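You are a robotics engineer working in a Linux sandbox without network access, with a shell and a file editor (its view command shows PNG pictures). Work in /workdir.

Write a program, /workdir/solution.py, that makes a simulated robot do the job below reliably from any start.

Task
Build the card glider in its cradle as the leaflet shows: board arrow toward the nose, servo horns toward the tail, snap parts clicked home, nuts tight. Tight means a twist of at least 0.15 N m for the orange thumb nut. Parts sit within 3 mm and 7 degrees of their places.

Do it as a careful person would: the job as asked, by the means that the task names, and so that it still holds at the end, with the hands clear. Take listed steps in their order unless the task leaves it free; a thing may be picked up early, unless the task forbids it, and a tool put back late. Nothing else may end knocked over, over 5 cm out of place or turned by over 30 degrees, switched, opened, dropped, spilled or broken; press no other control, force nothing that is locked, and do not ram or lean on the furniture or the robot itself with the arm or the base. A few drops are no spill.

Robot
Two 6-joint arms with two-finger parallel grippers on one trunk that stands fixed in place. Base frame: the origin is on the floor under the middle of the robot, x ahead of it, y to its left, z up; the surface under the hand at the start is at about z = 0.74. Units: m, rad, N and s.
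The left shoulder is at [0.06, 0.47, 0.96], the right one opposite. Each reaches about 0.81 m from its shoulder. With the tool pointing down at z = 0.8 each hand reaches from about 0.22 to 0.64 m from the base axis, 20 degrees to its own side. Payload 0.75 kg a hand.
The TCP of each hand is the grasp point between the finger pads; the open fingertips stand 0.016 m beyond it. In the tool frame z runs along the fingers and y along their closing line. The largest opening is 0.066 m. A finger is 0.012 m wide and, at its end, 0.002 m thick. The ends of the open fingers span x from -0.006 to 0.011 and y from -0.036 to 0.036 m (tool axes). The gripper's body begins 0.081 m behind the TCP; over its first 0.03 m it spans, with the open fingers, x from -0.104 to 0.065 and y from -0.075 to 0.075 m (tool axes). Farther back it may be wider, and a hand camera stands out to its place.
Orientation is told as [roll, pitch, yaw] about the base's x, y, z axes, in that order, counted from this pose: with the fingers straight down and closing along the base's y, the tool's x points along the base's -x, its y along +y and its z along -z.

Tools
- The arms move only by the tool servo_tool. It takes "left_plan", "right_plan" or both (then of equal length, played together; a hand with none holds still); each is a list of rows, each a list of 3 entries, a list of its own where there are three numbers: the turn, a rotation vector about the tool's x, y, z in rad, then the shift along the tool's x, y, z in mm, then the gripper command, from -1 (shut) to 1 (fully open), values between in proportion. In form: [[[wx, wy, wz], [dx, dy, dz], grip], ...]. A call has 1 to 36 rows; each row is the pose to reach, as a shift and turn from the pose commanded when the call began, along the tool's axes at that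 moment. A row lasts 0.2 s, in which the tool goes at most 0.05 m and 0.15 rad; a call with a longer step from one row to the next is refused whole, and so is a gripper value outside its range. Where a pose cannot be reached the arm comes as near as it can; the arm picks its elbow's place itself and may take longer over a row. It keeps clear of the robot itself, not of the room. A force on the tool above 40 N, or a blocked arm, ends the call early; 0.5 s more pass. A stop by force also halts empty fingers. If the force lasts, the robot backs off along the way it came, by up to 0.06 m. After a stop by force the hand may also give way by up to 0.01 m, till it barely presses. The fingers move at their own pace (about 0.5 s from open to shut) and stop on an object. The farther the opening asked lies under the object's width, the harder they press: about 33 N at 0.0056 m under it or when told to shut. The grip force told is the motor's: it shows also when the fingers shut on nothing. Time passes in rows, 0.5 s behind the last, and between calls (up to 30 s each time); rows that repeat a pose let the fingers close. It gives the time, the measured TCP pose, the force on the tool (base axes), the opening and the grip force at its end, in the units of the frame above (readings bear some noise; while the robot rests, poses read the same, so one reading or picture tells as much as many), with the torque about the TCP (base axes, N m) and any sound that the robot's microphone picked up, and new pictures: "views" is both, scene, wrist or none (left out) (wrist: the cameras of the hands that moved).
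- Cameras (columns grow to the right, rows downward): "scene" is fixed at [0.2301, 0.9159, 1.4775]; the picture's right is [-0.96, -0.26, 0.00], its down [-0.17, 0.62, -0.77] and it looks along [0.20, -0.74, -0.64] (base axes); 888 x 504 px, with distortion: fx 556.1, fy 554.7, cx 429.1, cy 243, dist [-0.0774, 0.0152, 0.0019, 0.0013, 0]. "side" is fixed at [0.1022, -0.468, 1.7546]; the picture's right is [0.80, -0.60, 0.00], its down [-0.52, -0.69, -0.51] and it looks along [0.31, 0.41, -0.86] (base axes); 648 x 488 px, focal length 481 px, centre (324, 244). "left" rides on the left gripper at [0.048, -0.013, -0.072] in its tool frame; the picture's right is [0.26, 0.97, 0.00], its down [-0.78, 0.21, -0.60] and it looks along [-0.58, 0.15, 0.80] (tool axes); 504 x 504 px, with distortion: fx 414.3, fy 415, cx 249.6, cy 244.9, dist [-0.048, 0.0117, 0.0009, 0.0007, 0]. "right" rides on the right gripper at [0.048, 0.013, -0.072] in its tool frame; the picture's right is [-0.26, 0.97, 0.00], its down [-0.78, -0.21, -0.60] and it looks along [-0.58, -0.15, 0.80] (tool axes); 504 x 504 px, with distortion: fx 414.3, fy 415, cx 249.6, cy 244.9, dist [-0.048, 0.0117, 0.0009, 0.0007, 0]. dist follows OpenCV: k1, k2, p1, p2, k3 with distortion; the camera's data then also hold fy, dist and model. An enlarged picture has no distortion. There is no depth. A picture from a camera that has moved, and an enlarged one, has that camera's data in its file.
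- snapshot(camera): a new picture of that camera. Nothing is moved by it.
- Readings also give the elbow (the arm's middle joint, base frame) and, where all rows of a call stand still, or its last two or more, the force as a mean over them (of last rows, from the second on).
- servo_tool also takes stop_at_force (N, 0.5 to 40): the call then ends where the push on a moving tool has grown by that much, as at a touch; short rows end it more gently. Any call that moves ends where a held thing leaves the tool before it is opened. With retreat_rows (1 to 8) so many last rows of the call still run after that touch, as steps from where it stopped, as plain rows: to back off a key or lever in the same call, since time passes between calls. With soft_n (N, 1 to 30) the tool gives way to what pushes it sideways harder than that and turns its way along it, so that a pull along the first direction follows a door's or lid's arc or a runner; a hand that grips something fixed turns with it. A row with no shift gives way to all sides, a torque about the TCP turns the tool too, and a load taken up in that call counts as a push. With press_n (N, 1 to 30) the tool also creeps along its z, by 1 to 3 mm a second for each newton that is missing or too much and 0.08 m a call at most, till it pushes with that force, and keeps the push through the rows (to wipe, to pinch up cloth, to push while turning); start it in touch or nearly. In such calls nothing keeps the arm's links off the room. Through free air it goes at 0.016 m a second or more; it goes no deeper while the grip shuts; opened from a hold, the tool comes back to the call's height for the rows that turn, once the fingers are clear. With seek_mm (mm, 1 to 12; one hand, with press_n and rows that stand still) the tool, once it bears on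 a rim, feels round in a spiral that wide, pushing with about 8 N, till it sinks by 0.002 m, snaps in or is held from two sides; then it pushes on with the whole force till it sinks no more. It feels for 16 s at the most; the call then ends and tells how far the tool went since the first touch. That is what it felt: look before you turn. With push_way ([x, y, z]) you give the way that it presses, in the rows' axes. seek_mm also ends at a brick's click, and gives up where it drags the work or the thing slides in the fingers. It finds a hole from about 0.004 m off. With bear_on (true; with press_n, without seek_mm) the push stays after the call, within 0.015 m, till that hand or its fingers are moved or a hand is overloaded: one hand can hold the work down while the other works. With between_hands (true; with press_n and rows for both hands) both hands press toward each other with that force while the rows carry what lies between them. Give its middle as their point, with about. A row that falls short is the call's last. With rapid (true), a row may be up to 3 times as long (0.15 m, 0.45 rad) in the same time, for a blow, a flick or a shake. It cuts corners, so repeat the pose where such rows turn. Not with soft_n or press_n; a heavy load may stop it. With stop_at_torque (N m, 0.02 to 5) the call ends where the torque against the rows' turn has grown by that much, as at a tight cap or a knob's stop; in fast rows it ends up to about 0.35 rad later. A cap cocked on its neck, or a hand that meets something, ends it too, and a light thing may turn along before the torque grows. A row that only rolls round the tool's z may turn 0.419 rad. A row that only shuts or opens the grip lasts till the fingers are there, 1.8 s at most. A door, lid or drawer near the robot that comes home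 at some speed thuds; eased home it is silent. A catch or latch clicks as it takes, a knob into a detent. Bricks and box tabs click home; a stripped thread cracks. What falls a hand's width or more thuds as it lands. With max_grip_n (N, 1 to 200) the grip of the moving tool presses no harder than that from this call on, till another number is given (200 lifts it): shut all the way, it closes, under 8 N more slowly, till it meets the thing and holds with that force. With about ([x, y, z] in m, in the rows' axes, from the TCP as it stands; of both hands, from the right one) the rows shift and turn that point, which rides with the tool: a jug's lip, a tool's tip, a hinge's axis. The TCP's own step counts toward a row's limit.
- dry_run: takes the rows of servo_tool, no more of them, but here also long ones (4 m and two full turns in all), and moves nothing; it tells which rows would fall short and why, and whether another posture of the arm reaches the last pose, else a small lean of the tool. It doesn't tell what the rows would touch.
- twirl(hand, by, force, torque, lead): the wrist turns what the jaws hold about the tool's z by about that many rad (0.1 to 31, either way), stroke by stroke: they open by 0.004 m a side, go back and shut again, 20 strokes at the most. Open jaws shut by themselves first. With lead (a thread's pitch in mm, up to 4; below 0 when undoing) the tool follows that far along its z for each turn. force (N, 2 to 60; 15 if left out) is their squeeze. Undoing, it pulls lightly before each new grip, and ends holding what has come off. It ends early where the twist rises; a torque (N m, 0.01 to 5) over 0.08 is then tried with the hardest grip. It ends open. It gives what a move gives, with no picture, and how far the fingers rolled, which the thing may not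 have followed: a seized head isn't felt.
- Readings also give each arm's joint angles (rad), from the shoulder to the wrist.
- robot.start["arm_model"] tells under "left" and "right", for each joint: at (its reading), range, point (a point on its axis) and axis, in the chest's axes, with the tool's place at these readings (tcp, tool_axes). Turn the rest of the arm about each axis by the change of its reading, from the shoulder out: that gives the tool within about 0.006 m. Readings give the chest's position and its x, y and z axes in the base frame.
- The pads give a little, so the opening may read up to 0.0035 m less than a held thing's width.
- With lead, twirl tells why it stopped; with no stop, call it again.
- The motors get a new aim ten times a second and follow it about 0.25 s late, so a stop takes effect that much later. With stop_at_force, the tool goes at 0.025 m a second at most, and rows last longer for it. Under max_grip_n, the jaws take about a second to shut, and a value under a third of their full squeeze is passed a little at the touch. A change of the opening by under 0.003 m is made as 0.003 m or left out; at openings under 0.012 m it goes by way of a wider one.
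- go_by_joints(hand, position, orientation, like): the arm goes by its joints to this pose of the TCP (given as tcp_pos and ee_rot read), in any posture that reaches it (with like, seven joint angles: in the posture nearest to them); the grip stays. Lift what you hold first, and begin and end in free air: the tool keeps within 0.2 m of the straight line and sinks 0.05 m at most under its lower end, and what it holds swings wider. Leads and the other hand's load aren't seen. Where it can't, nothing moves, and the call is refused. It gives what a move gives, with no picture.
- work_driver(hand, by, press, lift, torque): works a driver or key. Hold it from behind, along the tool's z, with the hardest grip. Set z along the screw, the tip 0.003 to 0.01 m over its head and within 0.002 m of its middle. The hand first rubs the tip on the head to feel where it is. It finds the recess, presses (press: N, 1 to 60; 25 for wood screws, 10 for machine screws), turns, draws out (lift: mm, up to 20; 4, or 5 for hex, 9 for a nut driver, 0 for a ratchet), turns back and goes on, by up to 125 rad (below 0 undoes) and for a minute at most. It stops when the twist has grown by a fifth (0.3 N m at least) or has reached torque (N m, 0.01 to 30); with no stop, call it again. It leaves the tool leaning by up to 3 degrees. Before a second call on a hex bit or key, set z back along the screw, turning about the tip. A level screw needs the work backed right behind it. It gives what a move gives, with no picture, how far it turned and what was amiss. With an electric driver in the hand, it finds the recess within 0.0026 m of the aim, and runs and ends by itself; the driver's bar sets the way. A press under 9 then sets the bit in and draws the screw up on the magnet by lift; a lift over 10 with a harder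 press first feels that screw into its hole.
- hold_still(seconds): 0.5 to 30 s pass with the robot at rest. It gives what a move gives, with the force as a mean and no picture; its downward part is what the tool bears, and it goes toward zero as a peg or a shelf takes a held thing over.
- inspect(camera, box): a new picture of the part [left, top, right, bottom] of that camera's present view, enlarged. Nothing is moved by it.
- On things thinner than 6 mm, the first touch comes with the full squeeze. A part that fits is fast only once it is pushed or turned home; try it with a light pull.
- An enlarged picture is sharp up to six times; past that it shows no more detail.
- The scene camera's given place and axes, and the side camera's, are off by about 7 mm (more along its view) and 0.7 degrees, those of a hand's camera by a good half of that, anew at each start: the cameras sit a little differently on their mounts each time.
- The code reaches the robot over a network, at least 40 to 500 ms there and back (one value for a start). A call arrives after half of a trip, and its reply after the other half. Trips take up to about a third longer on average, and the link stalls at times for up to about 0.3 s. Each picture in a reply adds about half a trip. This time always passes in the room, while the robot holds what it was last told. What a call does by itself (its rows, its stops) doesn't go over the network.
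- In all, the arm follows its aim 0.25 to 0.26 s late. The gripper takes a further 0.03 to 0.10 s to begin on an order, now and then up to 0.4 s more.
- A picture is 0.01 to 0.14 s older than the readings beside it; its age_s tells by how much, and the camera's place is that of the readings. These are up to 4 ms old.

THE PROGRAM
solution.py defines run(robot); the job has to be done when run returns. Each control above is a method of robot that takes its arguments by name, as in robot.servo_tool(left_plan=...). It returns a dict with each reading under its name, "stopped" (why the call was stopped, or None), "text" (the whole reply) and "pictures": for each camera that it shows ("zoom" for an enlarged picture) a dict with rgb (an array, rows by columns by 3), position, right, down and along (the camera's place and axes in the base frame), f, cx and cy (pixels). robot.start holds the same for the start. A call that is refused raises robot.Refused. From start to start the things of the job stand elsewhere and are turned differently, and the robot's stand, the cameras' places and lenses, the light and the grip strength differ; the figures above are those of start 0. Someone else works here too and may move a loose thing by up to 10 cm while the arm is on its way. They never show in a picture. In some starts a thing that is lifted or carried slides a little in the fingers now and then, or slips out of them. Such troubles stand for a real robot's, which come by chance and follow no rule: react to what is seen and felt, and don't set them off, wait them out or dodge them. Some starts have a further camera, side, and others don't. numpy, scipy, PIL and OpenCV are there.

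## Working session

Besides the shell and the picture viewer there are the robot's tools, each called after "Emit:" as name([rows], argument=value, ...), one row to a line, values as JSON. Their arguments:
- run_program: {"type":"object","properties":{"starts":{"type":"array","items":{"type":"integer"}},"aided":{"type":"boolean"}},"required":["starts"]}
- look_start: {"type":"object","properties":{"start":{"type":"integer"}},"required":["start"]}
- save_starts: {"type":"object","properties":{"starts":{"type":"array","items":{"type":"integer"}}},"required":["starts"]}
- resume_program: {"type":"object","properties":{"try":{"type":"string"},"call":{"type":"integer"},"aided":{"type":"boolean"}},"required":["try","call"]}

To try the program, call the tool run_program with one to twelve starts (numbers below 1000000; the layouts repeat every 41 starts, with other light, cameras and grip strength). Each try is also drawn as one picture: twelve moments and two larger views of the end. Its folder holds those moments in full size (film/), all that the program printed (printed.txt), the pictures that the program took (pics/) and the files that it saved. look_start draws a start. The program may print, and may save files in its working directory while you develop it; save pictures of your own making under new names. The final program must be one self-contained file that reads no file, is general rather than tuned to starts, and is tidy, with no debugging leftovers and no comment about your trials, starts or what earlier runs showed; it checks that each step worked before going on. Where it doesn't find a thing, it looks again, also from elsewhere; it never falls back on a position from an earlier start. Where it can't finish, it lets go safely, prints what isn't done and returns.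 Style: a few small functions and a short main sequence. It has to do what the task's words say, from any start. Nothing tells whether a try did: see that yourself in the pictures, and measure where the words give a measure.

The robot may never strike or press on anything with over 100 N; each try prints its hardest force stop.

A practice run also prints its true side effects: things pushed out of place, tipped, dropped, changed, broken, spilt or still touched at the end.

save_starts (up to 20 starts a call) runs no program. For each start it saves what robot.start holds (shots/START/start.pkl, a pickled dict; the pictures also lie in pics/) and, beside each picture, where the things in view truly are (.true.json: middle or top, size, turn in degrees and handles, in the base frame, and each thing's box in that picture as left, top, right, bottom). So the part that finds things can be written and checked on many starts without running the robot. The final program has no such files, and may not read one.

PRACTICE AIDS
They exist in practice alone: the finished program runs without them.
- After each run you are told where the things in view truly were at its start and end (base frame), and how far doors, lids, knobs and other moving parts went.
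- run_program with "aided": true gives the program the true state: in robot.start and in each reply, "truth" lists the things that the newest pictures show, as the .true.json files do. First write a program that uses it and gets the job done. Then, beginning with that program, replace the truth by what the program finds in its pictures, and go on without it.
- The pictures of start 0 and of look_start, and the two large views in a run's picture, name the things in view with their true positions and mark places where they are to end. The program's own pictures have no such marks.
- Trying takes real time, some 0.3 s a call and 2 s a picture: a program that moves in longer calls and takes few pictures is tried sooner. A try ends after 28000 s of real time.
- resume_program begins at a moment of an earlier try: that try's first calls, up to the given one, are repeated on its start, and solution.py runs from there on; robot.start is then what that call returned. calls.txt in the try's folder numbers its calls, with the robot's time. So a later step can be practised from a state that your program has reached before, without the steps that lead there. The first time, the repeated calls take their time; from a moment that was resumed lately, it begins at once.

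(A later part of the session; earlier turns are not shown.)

```bash
cd /workdir; sed -n 1,100p runs/028_start67/log.txt | grep -v swing | cut -c1-150 | sed -n 12,60p; dev/m 3 500 runs/028_start67/ov/p01{2,3,4}_parts.jpg runs/028_start67/ov/p032_strays.jpg runs/028_start67/ov/p054_boom.jpg runs/028_start67/ov/p060_boom.jpg
```

```text
  28 p009    84s   blob orange [258.47 264.7 ] 553.31 [('fin', 0.32), ('nut', 0.45)]
  28 p009    84s   blob white [261.69  36.06] 4633.55 [('boom', 0.22)]
  28 p009    84s   blob white [297.5   46.91] 25.18 [('servo', 0.0)]
  28 p009    84s   blob white [183.64 122.34] 2057.81 [('boom', 0.24), ('left wing', 0.38), ('right wing', 0.81)]
  28 p009    84s   blob white [333.17 342.13] 169.60 [('board', 0.0), ('servo', 0.66)]
  28 p009    84s   blob white [319.52 479.85] 169.25 [('board', 0.0), ('servo', 0.65)]
  28 p009    84s   blob white [372.63 477.74] 239.55 [('tailplane', 0.0), ('board', 0.0)]
  28 p009    84s   blob white [441.87 498.2 ] 397.95 [('left wing', 0.0), ('right wing', 0.0), ('tailplane', 0.0)]
  28 p009    84s   blob white [368.23 497.99] 226.27 [('tailplane', 0.0), ('board', 0.0)]
  30 p010    96s   blob red [325.95 382.41] 1159.01 [('receiver', 0.56)]
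  30 p010    96s   blob blue [ 42.81 121.44] 3001.42 [('battery', 0.67)]
  30 p010    96s   blob orange [489.9   63.58] 703.97 [('nose', 0.2), ('fin', 0.0), ('nut', 0.47)]
  30 p010    96s   blob white [103.77 185.81] 235.43 [('tailplane', 0.23), ('board', 0.0)]
  30 p010    96s   blob white [145.15 230.85] 99.77 [('board', 0.0), ('servo', 0.0)]
  30 p010    96s   blob white [457.21 395.73] 164.24 [('board', 0.64), ('servo', 0.0)]
  30 p010    96s   blob white [497.58 458.1 ] 642.57 [('left wing', 0.0), ('tailplane', 0.0)]
  30 p010    96s   blob black [199.96 195.56] 702.97 [('hatch', 0.0)]
  32 p011   105s   blob orange [242.87  20.7 ] 1861.49 [('nose', 0.51), ('fin', 0.33)]
  32 p011   105s   blob orange [249.15 319.07] 586.97 [('nose', 0.19), ('fin', 0.22), ('nut', 0.45)]
  32 p011   105s   blob white [323.31 250.84] 1729.75 [('boom', 0.29), ('left wing', 0.78), ('tailplane', 0.23)]
  34 p012   113s   blob orange [415.53  35.38] 4026.33 [('nose', 0.46)]
  34 p012   113s   blob orange [456.65 322.05] 754.52 [('nose', 0.27), ('fin', 0.28), ('nut', 0.5)]
  34 p012   113s   blob white [170.73  54.8 ] 688.63 [('tailplane', 0.0)]
  34 p012   113s   blob white [175.69 169.14] 387.67 [('tailplane', 0.0)]
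  34 p012   113s   blob black [387.79  60.97] 189.71 [('hatch', 0.0)]
  36 p013   120s   blob orange [348.48 335.3 ] 3396.52 [('nose', 0.71)]
  36 p013   120s   blob white [487.27 111.19] 851.72 [('tailplane', 0.0)]
  36 p013   120s   blob white [173.82 289.81] 67.81 [('board', 0.0), ('servo', 0.28)]
  36 p013   120s   blob white [171.55 310.1 ] 42.67 [('board', 0.0), ('servo', 0.0)]
  36 p013   120s   blob white [171.  428.9] 1590.21 [('boom', 0.42), ('tailplane', 0.0)]
  38 p014   127s   blob orange [433.73 358.16] 750.75 [('fin', 0.36), ('nut', 0.5)]
  38 p014   127s   blob white [ 7.04 12.27] 356.75 [('tailplane', 0.0)]
  38 p014   127s   blob white [251.7   58.22] 10513.04 [('boom', 0.23)]
  38 p014   127s   blob white [405.49 222.37] 1519.20 [('boom', 0.43), ('tailplane', 0.0)]
  38 p014   127s   blob black [18.78 31.89] 1711.93 [('hatch', 0.0)]
  41 p015   138s   blob orange [201.18 326.97] 593.39 [('fin', 0.26), ('nut', 0.49)]
  41 p015   138s   blob white [232.32  54.79] 7394.25 [('boom', 0.29)]
  41 p015   138s   blob white [414.09  48.66] 112.91 [('board', 0.0), ('servo', 0.33)]
  41 p015   138s   blob white [488.84  48.47] 137.19 [('board', 0.0), ('servo', 0.48)]
  41 p015   138s   blob white [437.41  56.32] 242.95 [('tailplane', 0.0), ('board', 0.0)]
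  41 p015   138s   blob white [428.22 142.66] 209.20 [('tailplane', 0.19), ('board', 0.0)]
  41 p015   138s   blob white [403.23 143.38] 120.70 [('board', 0.0), ('servo', 0.31)]
  43 p016   148s   blob red [304.9  300.43] 862.72 [('receiver', 0.53)]
  43 p016   148s   blob orange [304.48 297.06] 135.58 [('nut', 0.0)]
  43 p016   148s   blob orange [112.24 448.93] 785.31 [('fin', 0.26), ('nut', 0.55)]
  43 p016   148s   blob white [411.46 149.42] 199.08 [('board', 0.71), ('servo', 0.33)]
  43 p016   148s   blob white [489.8  260.12] 203.42 [('board', 0.0), ('servo', 0.29)]
  45 p017   155s   blob red [ 73.34 313.57] 1236.06 [('receiver', 0.53)]
  45 p017   155s   blob orange [334.23  48.01] 1083.92 [('fin', 0.64), ('nut', 0.32)]Traceback (most recent call last):
  File "<stdin>", line 6, in <module>
    fp = builtins.open(filename, "rb")
FileNotFoundError: [Errno 2] No such file or directory: 'runs/028_start67/ov/p032_strays.jpg'
```

View /workdir/tmp/a.png

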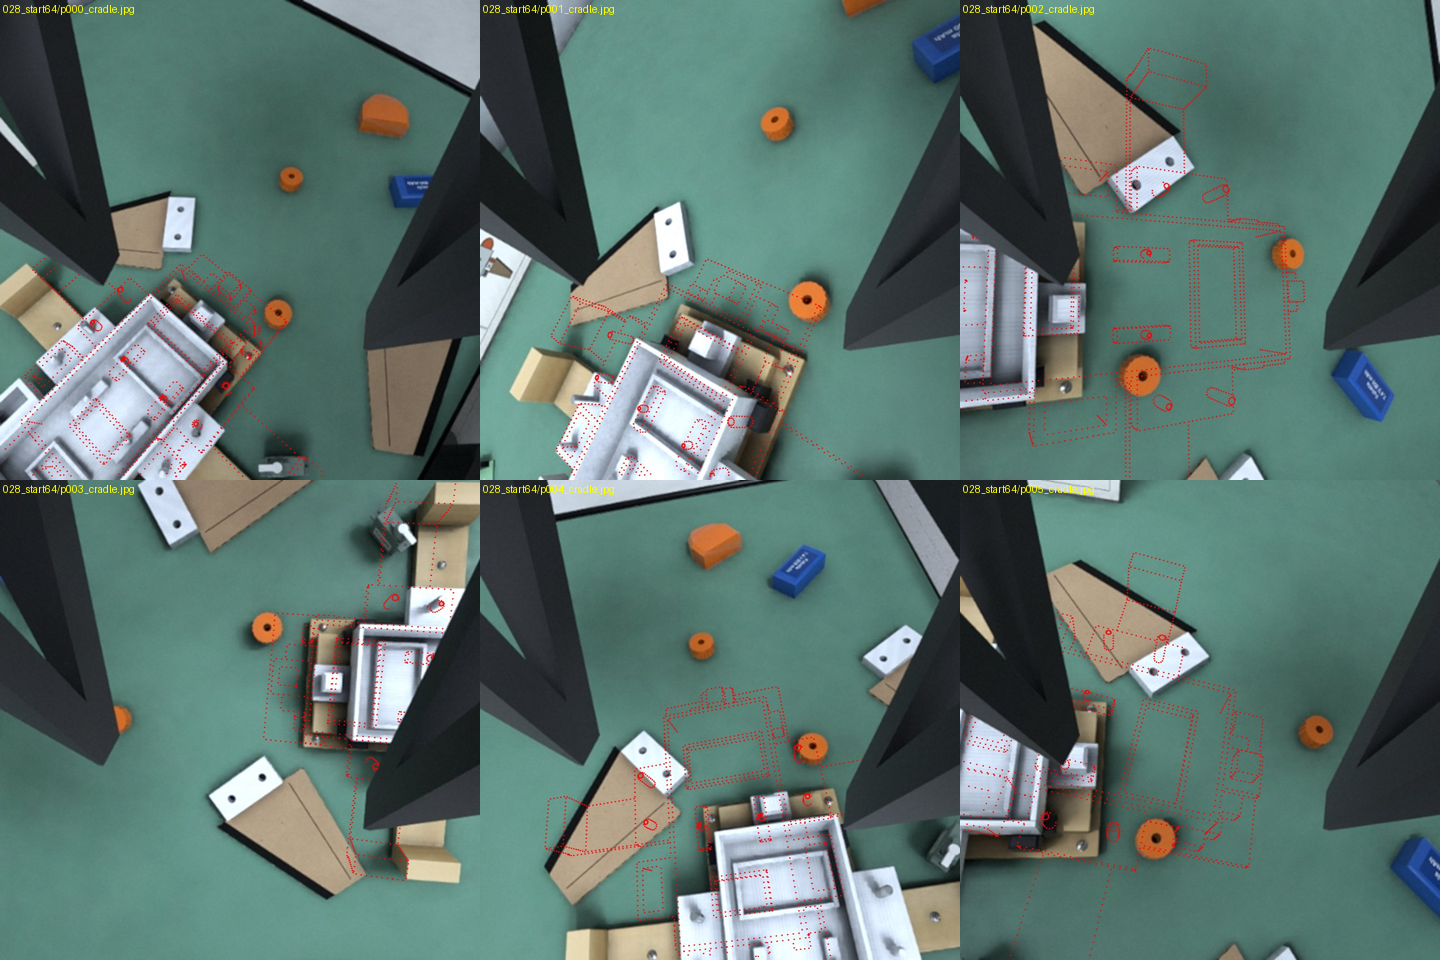

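```bash
cd /workdir && ls && wc -l src/*.py && ls runs | tail -20
```

```text
dev
old
pics
runs
shots
solution.py
src
start0
tmp
    71 src/01_math.py
   184 src/02_shape.py
   113 src/03_kit.py
   192 src/04_see.py
   243 src/05_arm.py
   235 src/06_bench.py
   125 src/07_move.py
   288 src/08_plan.py
   330 src/09_work.py
   102 src/10_nut.py
   145 src/11_main.py
  2028 total
026_start18
026_start19
026_start2
026_start20
026_start21
026_start22
026_start7
027_start7
028_start64
028_start65
028_start66
028_start67
028_start68
028_start69
028_start70
028_start71
028_start72
028_start73
028_start74
028_start75
```

```bash
cd /workdir && cat src/06_bench.py
```

```text
# ---------------------------------------------------------------- what lies on the bench

# For each kind: how many there are, the colour that gives it away, and the rolls at which it usually lies.
KINDS = {
    'receiver': (1, 'red', (0,)), 'battery': (1, 'blue', (0,)), 'nose': (1, 'orange', (0,)),
    'fin': (1, 'orange', (97.4, -97.4, 0)), 'nut': (2, 'orange', (0,)), 'boom': (1, 'white', (0, 90, -90)),
    'left wing': (1, 'white', (0,)), 'right wing': (1, 'white', (0,)), 'tailplane': (1, 'white', (0,)),
    'board': (1, 'white', (0,)), 'servo': (4, 'white', (0,)), 'hatch': (1, 'black', (0,))}
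SYMMETRY = {'receiver': 2, 'battery': 2, 'hatch': 2, 'nut': 18}
TABLE_AREA = np.array([(190, -580), (850, 700)])
SURE = 0.65


def twins(kind, where):
    """The poses that a part cannot be told apart in."""
    count = SYMMETRY.get(kind, 1)
    return [where @ spin(z=2 * np.pi * i / count) for i in range(count)]


def lying(shape, place, yaw, rest=np.eye(4), floor=TABLE_Z):
    """The pose of a shape on a level floor, with its centre of mass over `place`."""
    where = spin(z=yaw) @ rest @ shift(*-shape.balance)
    return shift(*place[:2], floor - carry(where, shape.corners)[:, 2].min()) @ where


def usual_rests(kind):
    return [spin(x=roll * DEG) for roll in KINDS[kind][2]]


@lru_cache(None)
def all_rests(kind):
    """The turns at which a part lies firmly on a table."""
    shape, rests = SHAPES[kind], usual_rests(kind)
    tips = [spin(z=heading * DEG) @ spin(x=12 * DEG) @ spin(z=-heading * DEG) for heading in range(0, 360, 45)]
    for down in np.unique(ConvexHull(shape.corners).equations[:, :3].round(4), axis=0):
        rest = spin(*unit(np.cross(down, (0, 0, -1)) + (1e-6, 0, 0)) * np.arccos(-down[2]))
        if (all(twin[2, :3] @ other[2, :3] < 0.96 for twin in twins(kind, rest) for other in rests)
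                and all(shape.poise(tip @ rest) > shape.poise(rest) for tip in tips)):
            rests.append(rest)
    return rests


def level_doubt(shape, where, mm, degrees):
    """A spread along and about the room's axes, through the shape's middle."""
    return doubt(mm, degrees, pose(shape.middle, where[:3, :3].T))


class Part:
    """A part as sighted: `score` tells how well it agreed with the picture, `extent` how much edge it showed,
    `heading_checked` whether a second view has told its front from its back, `slid` how often it was drawn along."""

    def __init__(self, kind, where, score=1.0, extent=0):
        self.kind, self.shape, self.where, self.score, self.extent = kind, SHAPES[kind], where, score, extent
        self.heading_checked, self.slid = False, 0

    @property
    def evidence(self):
        return self.score * (self.score * self.extent) ** 0.3

    @property
    def middle(self):
        return carry(self.where, self.shape.middle)


class Bench:
    """The arms and all that is known to be on the table; fitted parts are kept in the cradle's frame."""

    def __init__(self, robot):
        self.robot, self.calibration = robot, Calibration()
        self.arms = [Arm(robot, side, self.calibration) for side in ('left', 'right')]
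        self.loose, self.fitted, self.refuted, self.leaflet, self.cradle_found = [], [], [], None, False

    @property
    def cradle(self):
        return self.calibration.cradle()

    def fixtures(self):
        return ([(PLATFORM, np.eye(4))] + [(HULL, self.cradle), (STAND, self.cradle)] * self.cradle_found
                + [(LEAFLET, self.leaflet)] * (self.leaflet is not None))

    def missing(self):
        """The kinds of which not all parts are accounted for."""
        known = [part.kind for part in self.loose + self.fitted + [arm.held for arm in self.arms] if part]
        return [kind for kind in KINDS if known.count(kind) < KINDS[kind][0]]

    def things(self, *but):
        return (self.fixtures() + [(part.shape, self.cradle @ part.where) for part in self.fitted if part not in but]
                + [(part.shape, part.where) for part in self.loose if part not in but])

    def around(self, picture, *but):
        """All that may hide something in this picture, but for the parts or shapes named."""
        arm = picture.arm
        held = [(arm.held.shape, picture.tool @ arm.in_hand)] if arm.held and arm.held not in but else []
        return picture.hand + held + [thing for thing in self.things(*but) if thing[0] not in but]


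def sight_fingers(picture):
    """Learns from the open fingers how the camera sits on the hand."""
    arm = picture.arm
    spread = arm.calibration.doubt(lambda: inv(arm.mount()))
    starts = np.random.default_rng(0).multivariate_normal(np.zeros(6), spread, 14) * np.sign(np.arange(14))[:, None]
    fit = best_fit(Fit(picture, picture.fingers, picture.tool @ nudge(start), spread, [], (50, 16, 6)) for start in starts)
    log('fingers', arm.side, fit.score, fit.count, gap(picture.tool, fit.where))  #D
    seen = inv(picture.where) @ fit.where
    return fit.score > 0.45 and arm.calibration.learn(lambda: inv(arm.mount()), seen, fit.spread + doubt(0.25, 0.2))


def sight_cradle(bench, picture):
    """Finds the cradle in a picture and learns from it; gives its pose as this picture has it, or None."""
    def predict():
        return inv(picture.arm.camera_at(picture.joints)) @ bench.cradle

    spread = bench.calibration.doubt(predict) + doubt(1.0, 0.3)
    others = bench.around(picture, HULL, STAND, SHAPES['hatch'])
    if np.trace(spread[:3, :3]) < 6 ** 2:
        fit = Fit(picture, CRADLE, bench.cradle, spread, others, (20, 8, 4))
    else:
        guesses = [bench.cradle @ spin(z=yaw * DEG) for yaw in range(-12, 13, 4)]
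        fit = best_fit(Fit(picture, CRADLE, where, doubt((6, 6, 12), 2.5), others, (30, 12, 6, 4))
                       for _, where in matches(picture, CRADLE, guesses, 200, picture.depths(picture.hand))[:4])
    seen = inv(picture.where) @ fit.where
    log('cradle', picture.arm.side, fit.score, fit.count, gap(bench.cradle, fit.where), 'prior', np.sqrt(np.trace(spread[:3, :3])))  #D
    show(picture, [(CRADLE, fit.where)], others, 'cradle')  #D
    if fit.score < 0.48 or fit.count < 60:
        log('  cradle not taken')  #D
        return None
    bench.cradle_found |= bench.calibration.learn(predict, seen, fit.spread + doubt(0.6, 0.15))
    picture.locate()
    return picture.where @ seen


def sight_leaflet(bench, picture):
    others = bench.around(picture, LEAFLET)
    guesses = [shift(640, 60, TABLE_Z) @ spin(z=yaw * DEG) for yaw in range(-15, 16, 5)]
    fit = best_fit(Fit(picture, LEAFLET, where, doubt((12, 12, 1), (0.3, 0.3, 3)), others, (30, 12, 5))
                   for _, where in matches(picture, LEAFLET, guesses, 200, picture.depths(picture.hand))[:3])
    log('leaflet', fit.score, fit.count, gap(np.eye(4), fit.where))  #D
    show(picture, [(LEAFLET, fit.where)], others, 'leaflet')  #D
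    if fit.score > 0.6:
        bench.leaflet = fit.where


@lru_cache(None)
def key_patch(kind):
    """The middle of what has the kind's telling colour, and about the area that it shows."""
    corners = np.vstack(SHAPES[kind].by_colour[KINDS[kind][1]])
    return (corners.min(0) + corners.max(0)) / 2, ConvexHull(corners).area / 4


def blobs(picture, colour, clear):
    """The patches of a colour over the table: their middles in the picture and their areas in square mm."""
    _, _, stats, middles = cv2.connectedComponentsWithStats(np.uint8((picture.likeness[COLOUR[colour]] > 0.5) & clear))
    for middle, pixels in zip(middles[1:], stats[1:, cv2.CC_STAT_AREA]):
        place = picture.on_level(middle, TABLE_Z + 10)
        if pixels > 15 and (TABLE_AREA[0] < place[:2]).all() and (place[:2] < TABLE_AREA[1]).all():
            yield middle, pixels * (norm(place - picture.eye) / picture.focal[0]) ** 2


def lyings(kind, rests, step=20):
    """The poses of a part on the table, over the origin, for these rests and every `step` degrees of yaw."""
    return [lying(SHAPES[kind], (0, 0), yaw * DEG, rest) for rest in rests
            for yaw in range(0, 360 // SYMMETRY.get(kind, 1) if abs(rest[2, 2]) > 0.9 else 360, step)]


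def poses_at(picture, kind, rests, point, pixel, rise=0.0):
    """The ways in which a part may lie, `rise` above the table, with one of its points at this pixel."""
    for where in lyings(kind, rests):
        place = carry(where, point)
        yield pose(picture.on_level(pixel, place[2] + rise) - place) @ where


def best_part(picture, kind, guesses, others, depths, reach=8, lean=1):
    """The part that the most promising of these guessed poses turn out to show; it may lean by `lean` degrees."""
    shape, parts = SHAPES[kind], []
    found = matches(picture, shape, guesses, reach, depths)
    for score, where in found[:3]:
        if score > max(0.3, 0.8 * found[0][0]):
            fit = Fit(picture, shape, where, level_doubt(shape, where, (3, 3, 1.5 + lean / 2), (lean, lean, 7)), others)
            score = np.sqrt(fit.score * match(picture, shape, fit.where, 0, depths)[0])
            parts.append(Part(kind, fit.where, score, fit.extent))
    return max(parts, key=lambda part: part.evidence, default=Part(kind, np.eye(4), 0.0))


def surest(parts):
    return max(parts, key=lambda part: part.score)


def sight_parts(bench, picture):
    """Adds the loose parts that a picture shows lying as usual."""
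    for colour in ('red', 'blue', 'orange', 'white', 'black'):
        sure = [part for part in bench.loose if part.score > SURE]
        others = bench.around(picture, *(part for part in bench.loose if part not in sure))
        depths = picture.depths(others)
        for pixel, area in blobs(picture, colour, depths >= FAR):
            kinds = [kind for kind in KINDS if KINDS[kind][1] == colour and 0.25 < area / key_patch(kind)[1] < 2.5
                     and sum(part.kind == kind for part in sure + bench.fitted) < KINDS[kind][0]]
            parts = [best_part(picture, kind, poses_at(picture, kind, usual_rests(kind), key_patch(kind)[0], pixel), others, depths)
                     for kind in kinds]
            log('  blob', colour, pixel, area, [(part.kind, round(float(part.score), 2)) for part in parts]) if parts else None  #D
            if parts:
                take_in(bench, surest(parts))
    show(picture, [(part.shape, part.where) for part in bench.loose], picture.hand + bench.fixtures(), 'parts')  #D


def sight_strays(bench, picture):
    """Adds missing parts that a picture shows lying any way up, also on top of other things."""
    others = bench.around(picture)
    (distances, colours), depths = picture.expected(others), picture.depths(others)
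    for kind in bench.missing():
        shape, colour = SHAPES[kind], KINDS[kind][1]
        alike = [COLOUR[name] for name in ('white', 'paper', 'silver')] if colour == 'white' else COLOUR[colour]
        unexplained = cv2.dilate(np.uint8(np.isin(colours, alike)), np.ones((9, 9))) == 0
        for pixel, area in blobs(picture, colour, unexplained):
            if 0.15 < area / key_patch(kind)[1] < 3:
                distance = distances[int(pixel[1]), int(pixel[0])]
                rise = max(0, picture.eye[2] + distance * picture.rays(pixel)[2] - TABLE_Z)
                part = surest(best_part(picture, kind, poses_at(picture, kind, all_rests(kind), key_patch(kind)[0], pixel, floor),
                                        others, depths, 15, 8) for floor in {0, rise * (rise < 80)})
                log('  stray', kind, pixel, area, rise, part.score)  #D
                take_in(bench, part)
    show(picture, [(part.shape, part.where) for part in bench.loose], picture.hand + bench.fixtures(), 'strays')  #D


def take_in(bench, new):
    """Keeps a sighted part, unless a surer one lies in its place."""
    rivals = [part for part in bench.loose if clearance([(part.shape, part.where)], carry(new.where, new.shape.points)).min() < -2
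              or norm(part.middle - new.middle) < 12]
    doubtful = any(kind == new.kind and norm(place - new.middle) < 15 for kind, place in bench.refuted)
    if new.score > max([0.6 if doubtful else 0.5] + [part.score for part in rivals]):
        bench.loose = [part for part in bench.loose if part not in rivals] + [new]
        kin = sorted((part for part in bench.loose if part.kind == new.kind), key=lambda part: -part.score)
        spare = kin[KINDS[new.kind][0] - sum(part.kind == new.kind for part in bench.fitted):]
        bench.loose = [part for part in bench.loose if part not in spare]
```

```bash
cd /workdir && cat src/07_move.py
```

```text
# ---------------------------------------------------------------- getting about


def hand_room(things, tool, opening):
    """By how much (mm) the hand stays clear of the things and the table, beyond the room that it should keep."""
    points, margins = hand_points(round(opening))
    points = carry(tool, points)
    return (np.minimum(clearance(things, points), points[:, 2] - TABLE_Z) - margins).min()


def arm_room(things, arm, joints):
    """The same for the hand, the forearm and what is held."""
    tool = arm.tool_at(joints)
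    elbow = (pose(arm.shoulder) @ spin(z=joints[0]) @ spin(y=joints[1] + ELBOW_OFFSET) @ shift(z=UPPER_ARM))[:3, 3]
    forearm = np.linspace(elbow, carry(tool, (0, 0, -HAND)), 10)
    rooms = [hand_room(things, tool, arm.opening), clearance(things[1:] or things, forearm).min() - 50]
    if arm.held:
        points = carry(tool @ arm.in_hand, arm.held.shape.points)
        rooms.append(min(clearance(things, points).min(), points[:, 2].min() - TABLE_Z))
    return min(rooms)


def way_out(things, arm, joints, length):
    """The joint angles this far off, about upward or back along the fingers, that the roomiest straight way leads to."""
    tool = arm.tool_at(joints)
    slanted = [turn((0, 0, heading * DEG)) @ (slope, 0, 1) for slope in (0.35, 1) for heading in range(0, 360, 45)]
    goals = [pose(length * way) @ tool for way in unit(np.array([(0, 0, 1), -tool[:3, 2], *slanted]))]

    def tightness(end):
        return sum(np.exp(-arm_room(things, arm, between) / 6) for between in np.linspace(joints, end, 6)[1:])

    return min((arm.joints_for(goal) for goal in goals if arm.strain(goal) < np.inf), key=tightness, default=joints)


def raised(arm, joints, rise):
    wrist = carry(forward(arm.shoulder, joints), (0, 0, -HAND)) - arm.shoulder
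    angle = min(rise / norm(wrist[:2]), joints[1] - JOINT_LOW[1])
    return np.clip(joints + (0, -angle, 0, 0, angle, 0), np.minimum(joints, JOINT_LOW), np.maximum(joints, JOINT_HIGH))


def travel(bench, arm, goal):
    """Takes a hand to a goal, with the other one out of its way."""
    for other in bench.arms:
        if other is not arm and not other.parked:
            park(bench, other)
    arm.parked = False
    swing(bench, arm, arm.joints_for(goal))


def swing(bench, arm, goal):
    """Brings the hand into the open, lifts it as far as needed, swings it over, and lowers it to these joint angles."""
    things, paths = bench.things(), []
    start, end = (joints if arm_room(things, arm, joints) > 15 else way_out(things, arm, joints, 50) for joints in (arm.joints, goal))
    hub = arm.joints_for(shift(330, 330 * arm.sign, 1000) @ DOWN)
    hub[5] = (start[5] + end[5]) / 2
    wanted = min(arm_room(things, arm, start) - 2, arm_room(things, arm, end) - 2, 20)
    for by_hub, rise in [(False, 0), (False, 35), (False, 70), (False, 120), (True, 40), (True, 120), (False, 220), (True, 220)]:
        path = [start, raised(arm, start, rise), *[hub] * by_hub, raised(arm, end, rise), end]
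        room = min(arm_room(things, arm, joints) for a, b in zip(path, path[1:])
                   for joints in np.linspace(a, b, int(abs((b - a) * (30, 30, 30, 12, 12, 8)).max()) + 2))
        paths.append((room, [arm.joints, *path, goal]))
        if room > wanted:
            break
    room, path = max(paths, key=lambda entry: entry[0])
    log('swing', arm.side, by_hub, rise, 'room', room, 'wanted', wanted, 'out', start is not arm.joints, end is not goal)  #D
    if room < min(wanted, 2):
        raise Trouble(f'no clear way for the {arm.side} arm')
    arm.follow([b for a, b in zip(path, path[1:]) if norm(b - a) > 0.001] or [goal])


def park(bench, arm):
    swing(bench, arm, arm.joints_for(shift(300, 520 * arm.sign, 1000) @ DOWN))
    arm.parked = True


def hidden(bench, part, eye):
    """The share of a part that other things hide from this eye."""
    rays = carry(part.where, part.shape.outline) - eye
    return (trace(bench.things(part), eye, unit(rays))[0] < norm(rays, axis=1) - 2).mean()


def view(bench, arms, target, distance, side=0.0, roll=0.0, part=None):
    """Takes a picture of a point with one of these arms, from about this far and from `side` degrees off the arm's
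    own direction. A part that lies there is kept in plain sight, a little above the picture's middle."""
    poses, things, best = [], bench.things(), (np.inf, None, None)
    for arm, aside, slant, scale in itertools.product(arms, (0, 20, -20, 45, -45, 90, -90), range(-30, 51, 10), (1, 1.25, 0.8)):
        way = np.array(target) - arm.shoulder
        aimed = pose(target) @ spin(z=np.arctan2(way[1], way[0]) + (side + aside) * DEG) @ spin(y=-slant * DEG) @ DOWN
        camera = aimed @ spin(z=(90 + roll) * DEG) @ shift(z=-distance * scale) @ spin(x=-10 * DEG if part else 0)
        tool = camera @ inv(arm.mount())
        poses.append((arm.strain(tool) + abs(aside) / 40 + abs(slant - 12) / 20 + 6 * abs(scale - 1) + norm(way) / 60, arm, tool))
    for price, arm, tool in sorted(poses, key=lambda entry: entry[0]):
        if price < best[0] and arm_room(things, arm, arm.joints_for(tool)) > 30:
            price += 8 * hidden(bench, part, (tool @ arm.mount())[:3, 3]) if part else 0
            best = min(best, (price, arm, tool), key=lambda entry: entry[0])
    if best[1] is None:
        raise Trouble('a hand camera cannot be brought to where it has to look')
    travel(bench, *best[1:])
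    return best[1].look()


def calibrate(bench, arm):
    """Looks at the cradle from several sides, which tells where it stands and where the arm truly is."""
    seen, knows_camera = 0, False
    for distance, side, roll in [(380, 0, 0), (300, 30, 50), (260, -20, -70), (330, 0, 130), (340, -30, 20), (280, 20, -30)]:
        picture = view(bench, [arm], carry(bench.cradle, (-20, 0, 30)), distance, side * arm.sign, roll * arm.sign)
        knows_camera = knows_camera or sight_fingers(picture)
        picture.locate()
        seen += sight_cradle(bench, picture) is not None
        if seen and bench.leaflet is None:
            sight_leaflet(bench, view(bench, [arm], (660, 60, 800), 480, 35 * arm.sign))
        if seen == 4 and knows_camera:
            return
    raise Trouble(f'the {arm.side} hand camera does not make out the cradle')


def survey(bench, arm, side=0.0):
    """Looks over the arm's half of the table for loose parts; gives the pictures."""
    pictures = []
    for x, y in [(310, 70), (560, 100), (620, 310), (620, 530), (340, 530), (340, 300)]:
        pictures.append(view(bench, [arm], (x, (y if arm.sign > 0 else 20 - 0.88 * y), TABLE_Z), 400, side))
        sight_parts(bench, pictures[-1])
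    return pictures
```

```bash
cd /workdir && cat src/04_see.py
```

```text
# ---------------------------------------------------------------- fitting shapes to pictures


def pixel_grid(low, high, step):
    return np.stack(np.meshgrid(*(np.arange(a, b + 1, step) for a, b in zip(low, high))), -1)


class Picture:
    """A hand camera's picture; `where` is the camera's pose and `hand` are the fingers before it."""

    def __init__(self, data, arm):
        self.smooth = cv2.GaussianBlur(np.asarray(data['rgb'], np.float32), (0, 0), 0.7)
        self.size = np.array(self.smooth.shape[1::-1])
        self.focal = np.array([data['f'], data.get('fy', data['f'])])
        self.centre = np.array([data['cx'], data['cy']])
        self.dist = np.array(data.get('dist', np.zeros(5)), float)
        self.arm, self.joints, self.fingers = arm, arm.joints, Shape(black=mirrored(*finger(arm.opening)))
        self.locate()

    def locate(self):
        self.tool, self.where = self.arm.tool_at(self.joints), self.arm.camera_at(self.joints)
        self.eye, self.hand = self.where[:3, 3], [(self.fingers, self.tool)]

    def bend(self, flat):
        k1, k2, p1, p2, _ = self.dist
        square = np.minimum(flat ** 2 @ (1, 1), 2.5)[..., None]
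        return flat * (1 + k1 * square + k2 * square ** 2 + 2 * (flat @ (p2, p1))[..., None]) + square * (p2, p1)

    def pixels(self, points):
        local = carry(inv(self.where), points)
        return self.bend(local[..., :2] / np.maximum(local[..., 2:], 1)) * self.focal + self.centre

    def rays(self, pixels):
        flat = seen = (np.asarray(pixels, float) - self.centre) / self.focal
        for _ in range(3):
            flat = flat + seen - self.bend(flat)
        return unit(np.insert(flat, 2, 1, axis=-1)) @ self.where[:3, :3].T

    def on_level(self, pixels, z):
        rays = self.rays(pixels)
        return self.eye + rays * (z - self.eye[2]) / np.minimum(rays[..., 2:], -0.01)

    def shows(self, pixels):
        return ((pixels > 3) & (pixels < self.size - 4)).all(-1)

    def expected(self, things):
        """For each pixel, the distance and the colour number of the nearest of these things."""
        grid = pixel_grid((2, 2), self.size - 1, 4)
        return [cv2.resize(np.float32(values).reshape(grid.shape[:2]), tuple(self.size), interpolation=cv2.INTER_NEAREST)
                for values in trace(things, self.eye, self.rays(grid.reshape(-1, 2)))[:2]]

    def depths(self, things):
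        """How far the view is free of these things in and close to each pixel."""
        return np.pad(cv2.erode(self.expected(things)[0], np.ones((9, 9)))[1:-1, 1:-1], 1)

    @cached_property
    def likeness(self):
        """For each colour, how surely each pixel has it rather than the table's or a better fitting one."""
        red, green, blue = np.moveaxis(np.log(self.smooth + 6), 2, 0)
        light, warm, cool = (red + green + blue) / 3, red - green, blue - green
        tint = np.dstack([light, warm, cool])
        table = (warm + cool < -0.25) & (warm < -0.08) & (cool < 0.03) & (light > 3.7)
        if table.mean() > 0.2 or self.arm.table_tint is None:
            self.arm.table_tint = np.median(tint[table], axis=0)
        tint -= self.arm.table_tint
        density = np.array([np.exp(-0.5 * (tint - middle) ** 2 @ spread ** -2) / spread.prod()
                            for middle, spread in zip(np.float32(TINT), np.float32(TINT_SPREAD))])
        rival = np.array([density[1:].max(0) / 4] + [density[0] + density.max(0) / 8] * (len(TINT) - 1))
        return density / (density + rival + 0.5)


def match(picture, shape, where, reach, depths):
    """Slides the shape over the picture by up to `reach` mm: how well its colours agree at best, and where."""
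    middle = carry(where, shape.middle)
    distance = norm(middle - picture.eye)
    scale = picture.focal[0] / distance
    step = max(1, int(scale * shape.radius / 18))
    most = min(int(reach * scale / step), 20) * step
    outline = np.clip(picture.pixels(carry(where, shape.corners)), -150, picture.size + 150).astype(int)
    low, high = outline.min(0) - 3 * step, outline.max(0) + 3 * step
    grid, field = pixel_grid(low, high, step), pixel_grid(low - most, high + most, step).astype(np.float32)
    colour = trace([(shape, where)], picture.eye, picture.rays(grid.reshape(-1, 2)))[1].reshape(grid.shape[:2])
    near = (cv2.dilate(np.uint8(colour > 0), np.ones((5, 5))) > 0) & (colour != COLOUR['hole'])
    if not near.any():
        return 0.0, where
    free, agreement, weights, shown = cv2.remap(depths, field, None, cv2.INTER_NEAREST), 0, 0, 0
    for tint in np.unique(colour[near]):
        members, seen = np.float32(near & (colour == tint)), np.float32(free > distance if tint else free >= FAR)
        agreed = cv2.remap(picture.likeness[tint], field, None, cv2.INTER_NEAREST) * seen
        agreed, counted = (cv2.matchTemplate(values, members, cv2.TM_CCORR) for values in (agreed, seen))
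        weight = np.sqrt(members.sum())
        agreement += weight * np.log((np.maximum(agreed, 0) + 0.3) / (counted + 1))
        weights, shown = weights + weight, shown + counted
    score = np.exp(agreement / weights) * np.minimum(shown / near.sum() / 0.6, 1)
    lag = np.array(np.unravel_index(score.argmax(), score.shape))[::-1] * step - most
    return float(score.max()), pose(picture.on_level(picture.pixels(middle) + lag, middle[2]) - middle) @ where


def matches(picture, shape, guesses, reach, depths):
    """The match for each guessed pose, best first."""
    return sorted((match(picture, shape, where, reach, depths) for where in guesses), key=lambda found: -found[0])


class Edges:
    """The visible edge points of a shape in a picture, and the edges that the picture has across each of them."""

    def __init__(self, picture, shape, where, others, span):
        self.picture, self.span, eye = picture, span, picture.eye
        scale = norm(carry(where, shape.middle) - eye) / picture.focal[0]
        edge, fraction = shape.edge_samples(carry(inv(where), eye), min(5 * scale, shape.radius / 12))
        start, end = shape.corners[shape.edges[edge, 0]], shape.corners[shape.edges[edge, 1]]
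        local = start + fraction[:, None] * (end - start)
        inside = picture.shows(picture.pixels(carry(where, local)))
        local, along = local[inside], (end - start)[inside] @ where[:3, :3].T
        points = carry(where, local)
        across = unit(np.cross(points - eye, along))
        (far_a, colour_a, normal_a), (far_b, colour_b, normal_b) = (
            trace([(shape, where), *others], eye, unit(points + side * across - eye)) for side in (0.04, -0.04))
        differ = (colour_a != colour_b) | (abs(far_a - far_b) > 2) | ((normal_a * normal_b).sum(1) < 0.9)
        keep = differ & (np.minimum(far_a, far_b) > norm(points - eye, axis=1) - 0.6)
        self.local, self.at = local[keep], picture.pixels(points[keep])
        self.across = unit(picture.pixels(points[keep] + 0.1 * across[keep]) - self.at)
        self.contrast = LOG_RGB[colour_a[keep]] - LOG_RGB[colour_b[keep]]
        self.slopes = np.stack([self.offsets(where @ nudge(step)) for step in np.eye(6) * 1e-4], 1) * 1e4

    def offsets(self, where):
        return ((self.picture.pixels(carry(where, self.local)) - self.at) * self.across).sum(1)

    def response(self):
        line = self.at[:, None] + np.arange(-self.span - 1, self.span + 2)[None, :, None] * self.across[:, None]
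        along = self.across[:, None, ::-1] * (1, -1)
        profile = sum(cv2.remap(self.picture.smooth, (line + side * along).astype(np.float32), None,
                                cv2.INTER_LINEAR, borderMode=cv2.BORDER_REPLICATE) for side in (-1.5, 0, 1.5)) / 3
        change = profile[:, 2:] - profile[:, :-2]
        level = np.sqrt(profile[:, self.span + 1].mean(-1, keepdims=True) + 30)
        expected = (change * unit(self.contrast)[:, None]).sum(-1)
        distinct = norm(self.contrast, axis=1, keepdims=True) > 1.0
        return np.where(distinct, np.maximum(expected, 0), norm(change, axis=-1)) / level

    def peaks(self):
        """Offsets and weights (0 to 1) of the strongest edges across each point."""
        response = self.response()
        left, middle, right = response[:, :-2], response[:, 1:-1], response[:, 2:]
        weight = np.where((middle > left) & (middle >= right), middle ** 2 / (middle ** 2 + 1.0), 0)
        fine = 0.5 * (left - right) / np.minimum(left - 2 * middle + right, -1e-6)
        offset = np.arange(1 - self.span, self.span, dtype=np.float32) + np.clip(fine, -0.5, 0.5)
        best = np.argsort(-weight, axis=1)[:, :6]
        return (np.take_along_axis(np.float32(values), best, 1) for values in (offset, weight))


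def best_nudge(edges, middle, spread):
    """The nudge that lays most edge points on found edges, with its score and information matrix."""
    (offset, weight), slopes, span, stiffness = edges.peaks(), edges.slopes, edges.span, inv(spread)
    guesses = np.zeros((1, 6))
    if span > 6:
        drawn = np.random.default_rng(0).normal(size=(1500, 6)) @ np.linalg.cholesky(spread).T + middle
        lags = np.arange(-span, span + 1)
        table = (weight[..., None] * np.exp(-0.5 * ((offset[..., None] - lags) / (span / 7)) ** 2)).max(1)
        index = np.clip(np.rint(drawn @ slopes.T).astype(int) + span, 0, 2 * span)
        guesses = np.vstack([guesses, drawn[np.argsort(-table[np.arange(len(table)), index].sum(1))[:24]]])
    for width in np.geomspace(max(span / 6, 1.0), 0.7, 7):
        pull = weight * np.exp(np.float32(-0.5 / width ** 2) * (offset - np.float32(guesses @ slopes.T)[..., None]) ** 2)
        aim, pull = offset[np.arange(len(offset)), pull.argmax(2)], pull.max(2)
        weighted = slopes.T * pull[:, None] / (1.5 * width) ** 2
        information = weighted @ slopes
        guesses = np.linalg.solve(information + stiffness,
                                  weighted @ aim[..., None] + (stiffness @ middle)[:, None])[..., 0]
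    away = guesses - middle
    best = np.argmax(pull.sum(1) - ((away @ stiffness) * away).sum(1))
    return guesses[best], pull[best].mean(), information[best]


class Fit:
    """The pose of a shape, near a guess, that agrees best with the edges in a picture."""

    def __init__(self, picture, shape, guess, spread, others, spans=(14, 7, 4)):
        self.where = guess
        for span in spans:
            edges = Edges(picture, shape, self.where, others, span)
            self.count, self.extent = len(edges.at), len(np.unique(edges.at // 4, axis=0))
            if self.count < 15:
                self.score = 0.0
                return
            step, self.score, information = best_nudge(edges, gap(self.where, guess), spread)
            self.where = self.where @ nudge(step)
        self.spread = inv(information + inv(doubt(50, 30)))


def best_fit(fits):
    return max(fits, key=lambda fit: fit.score)
```

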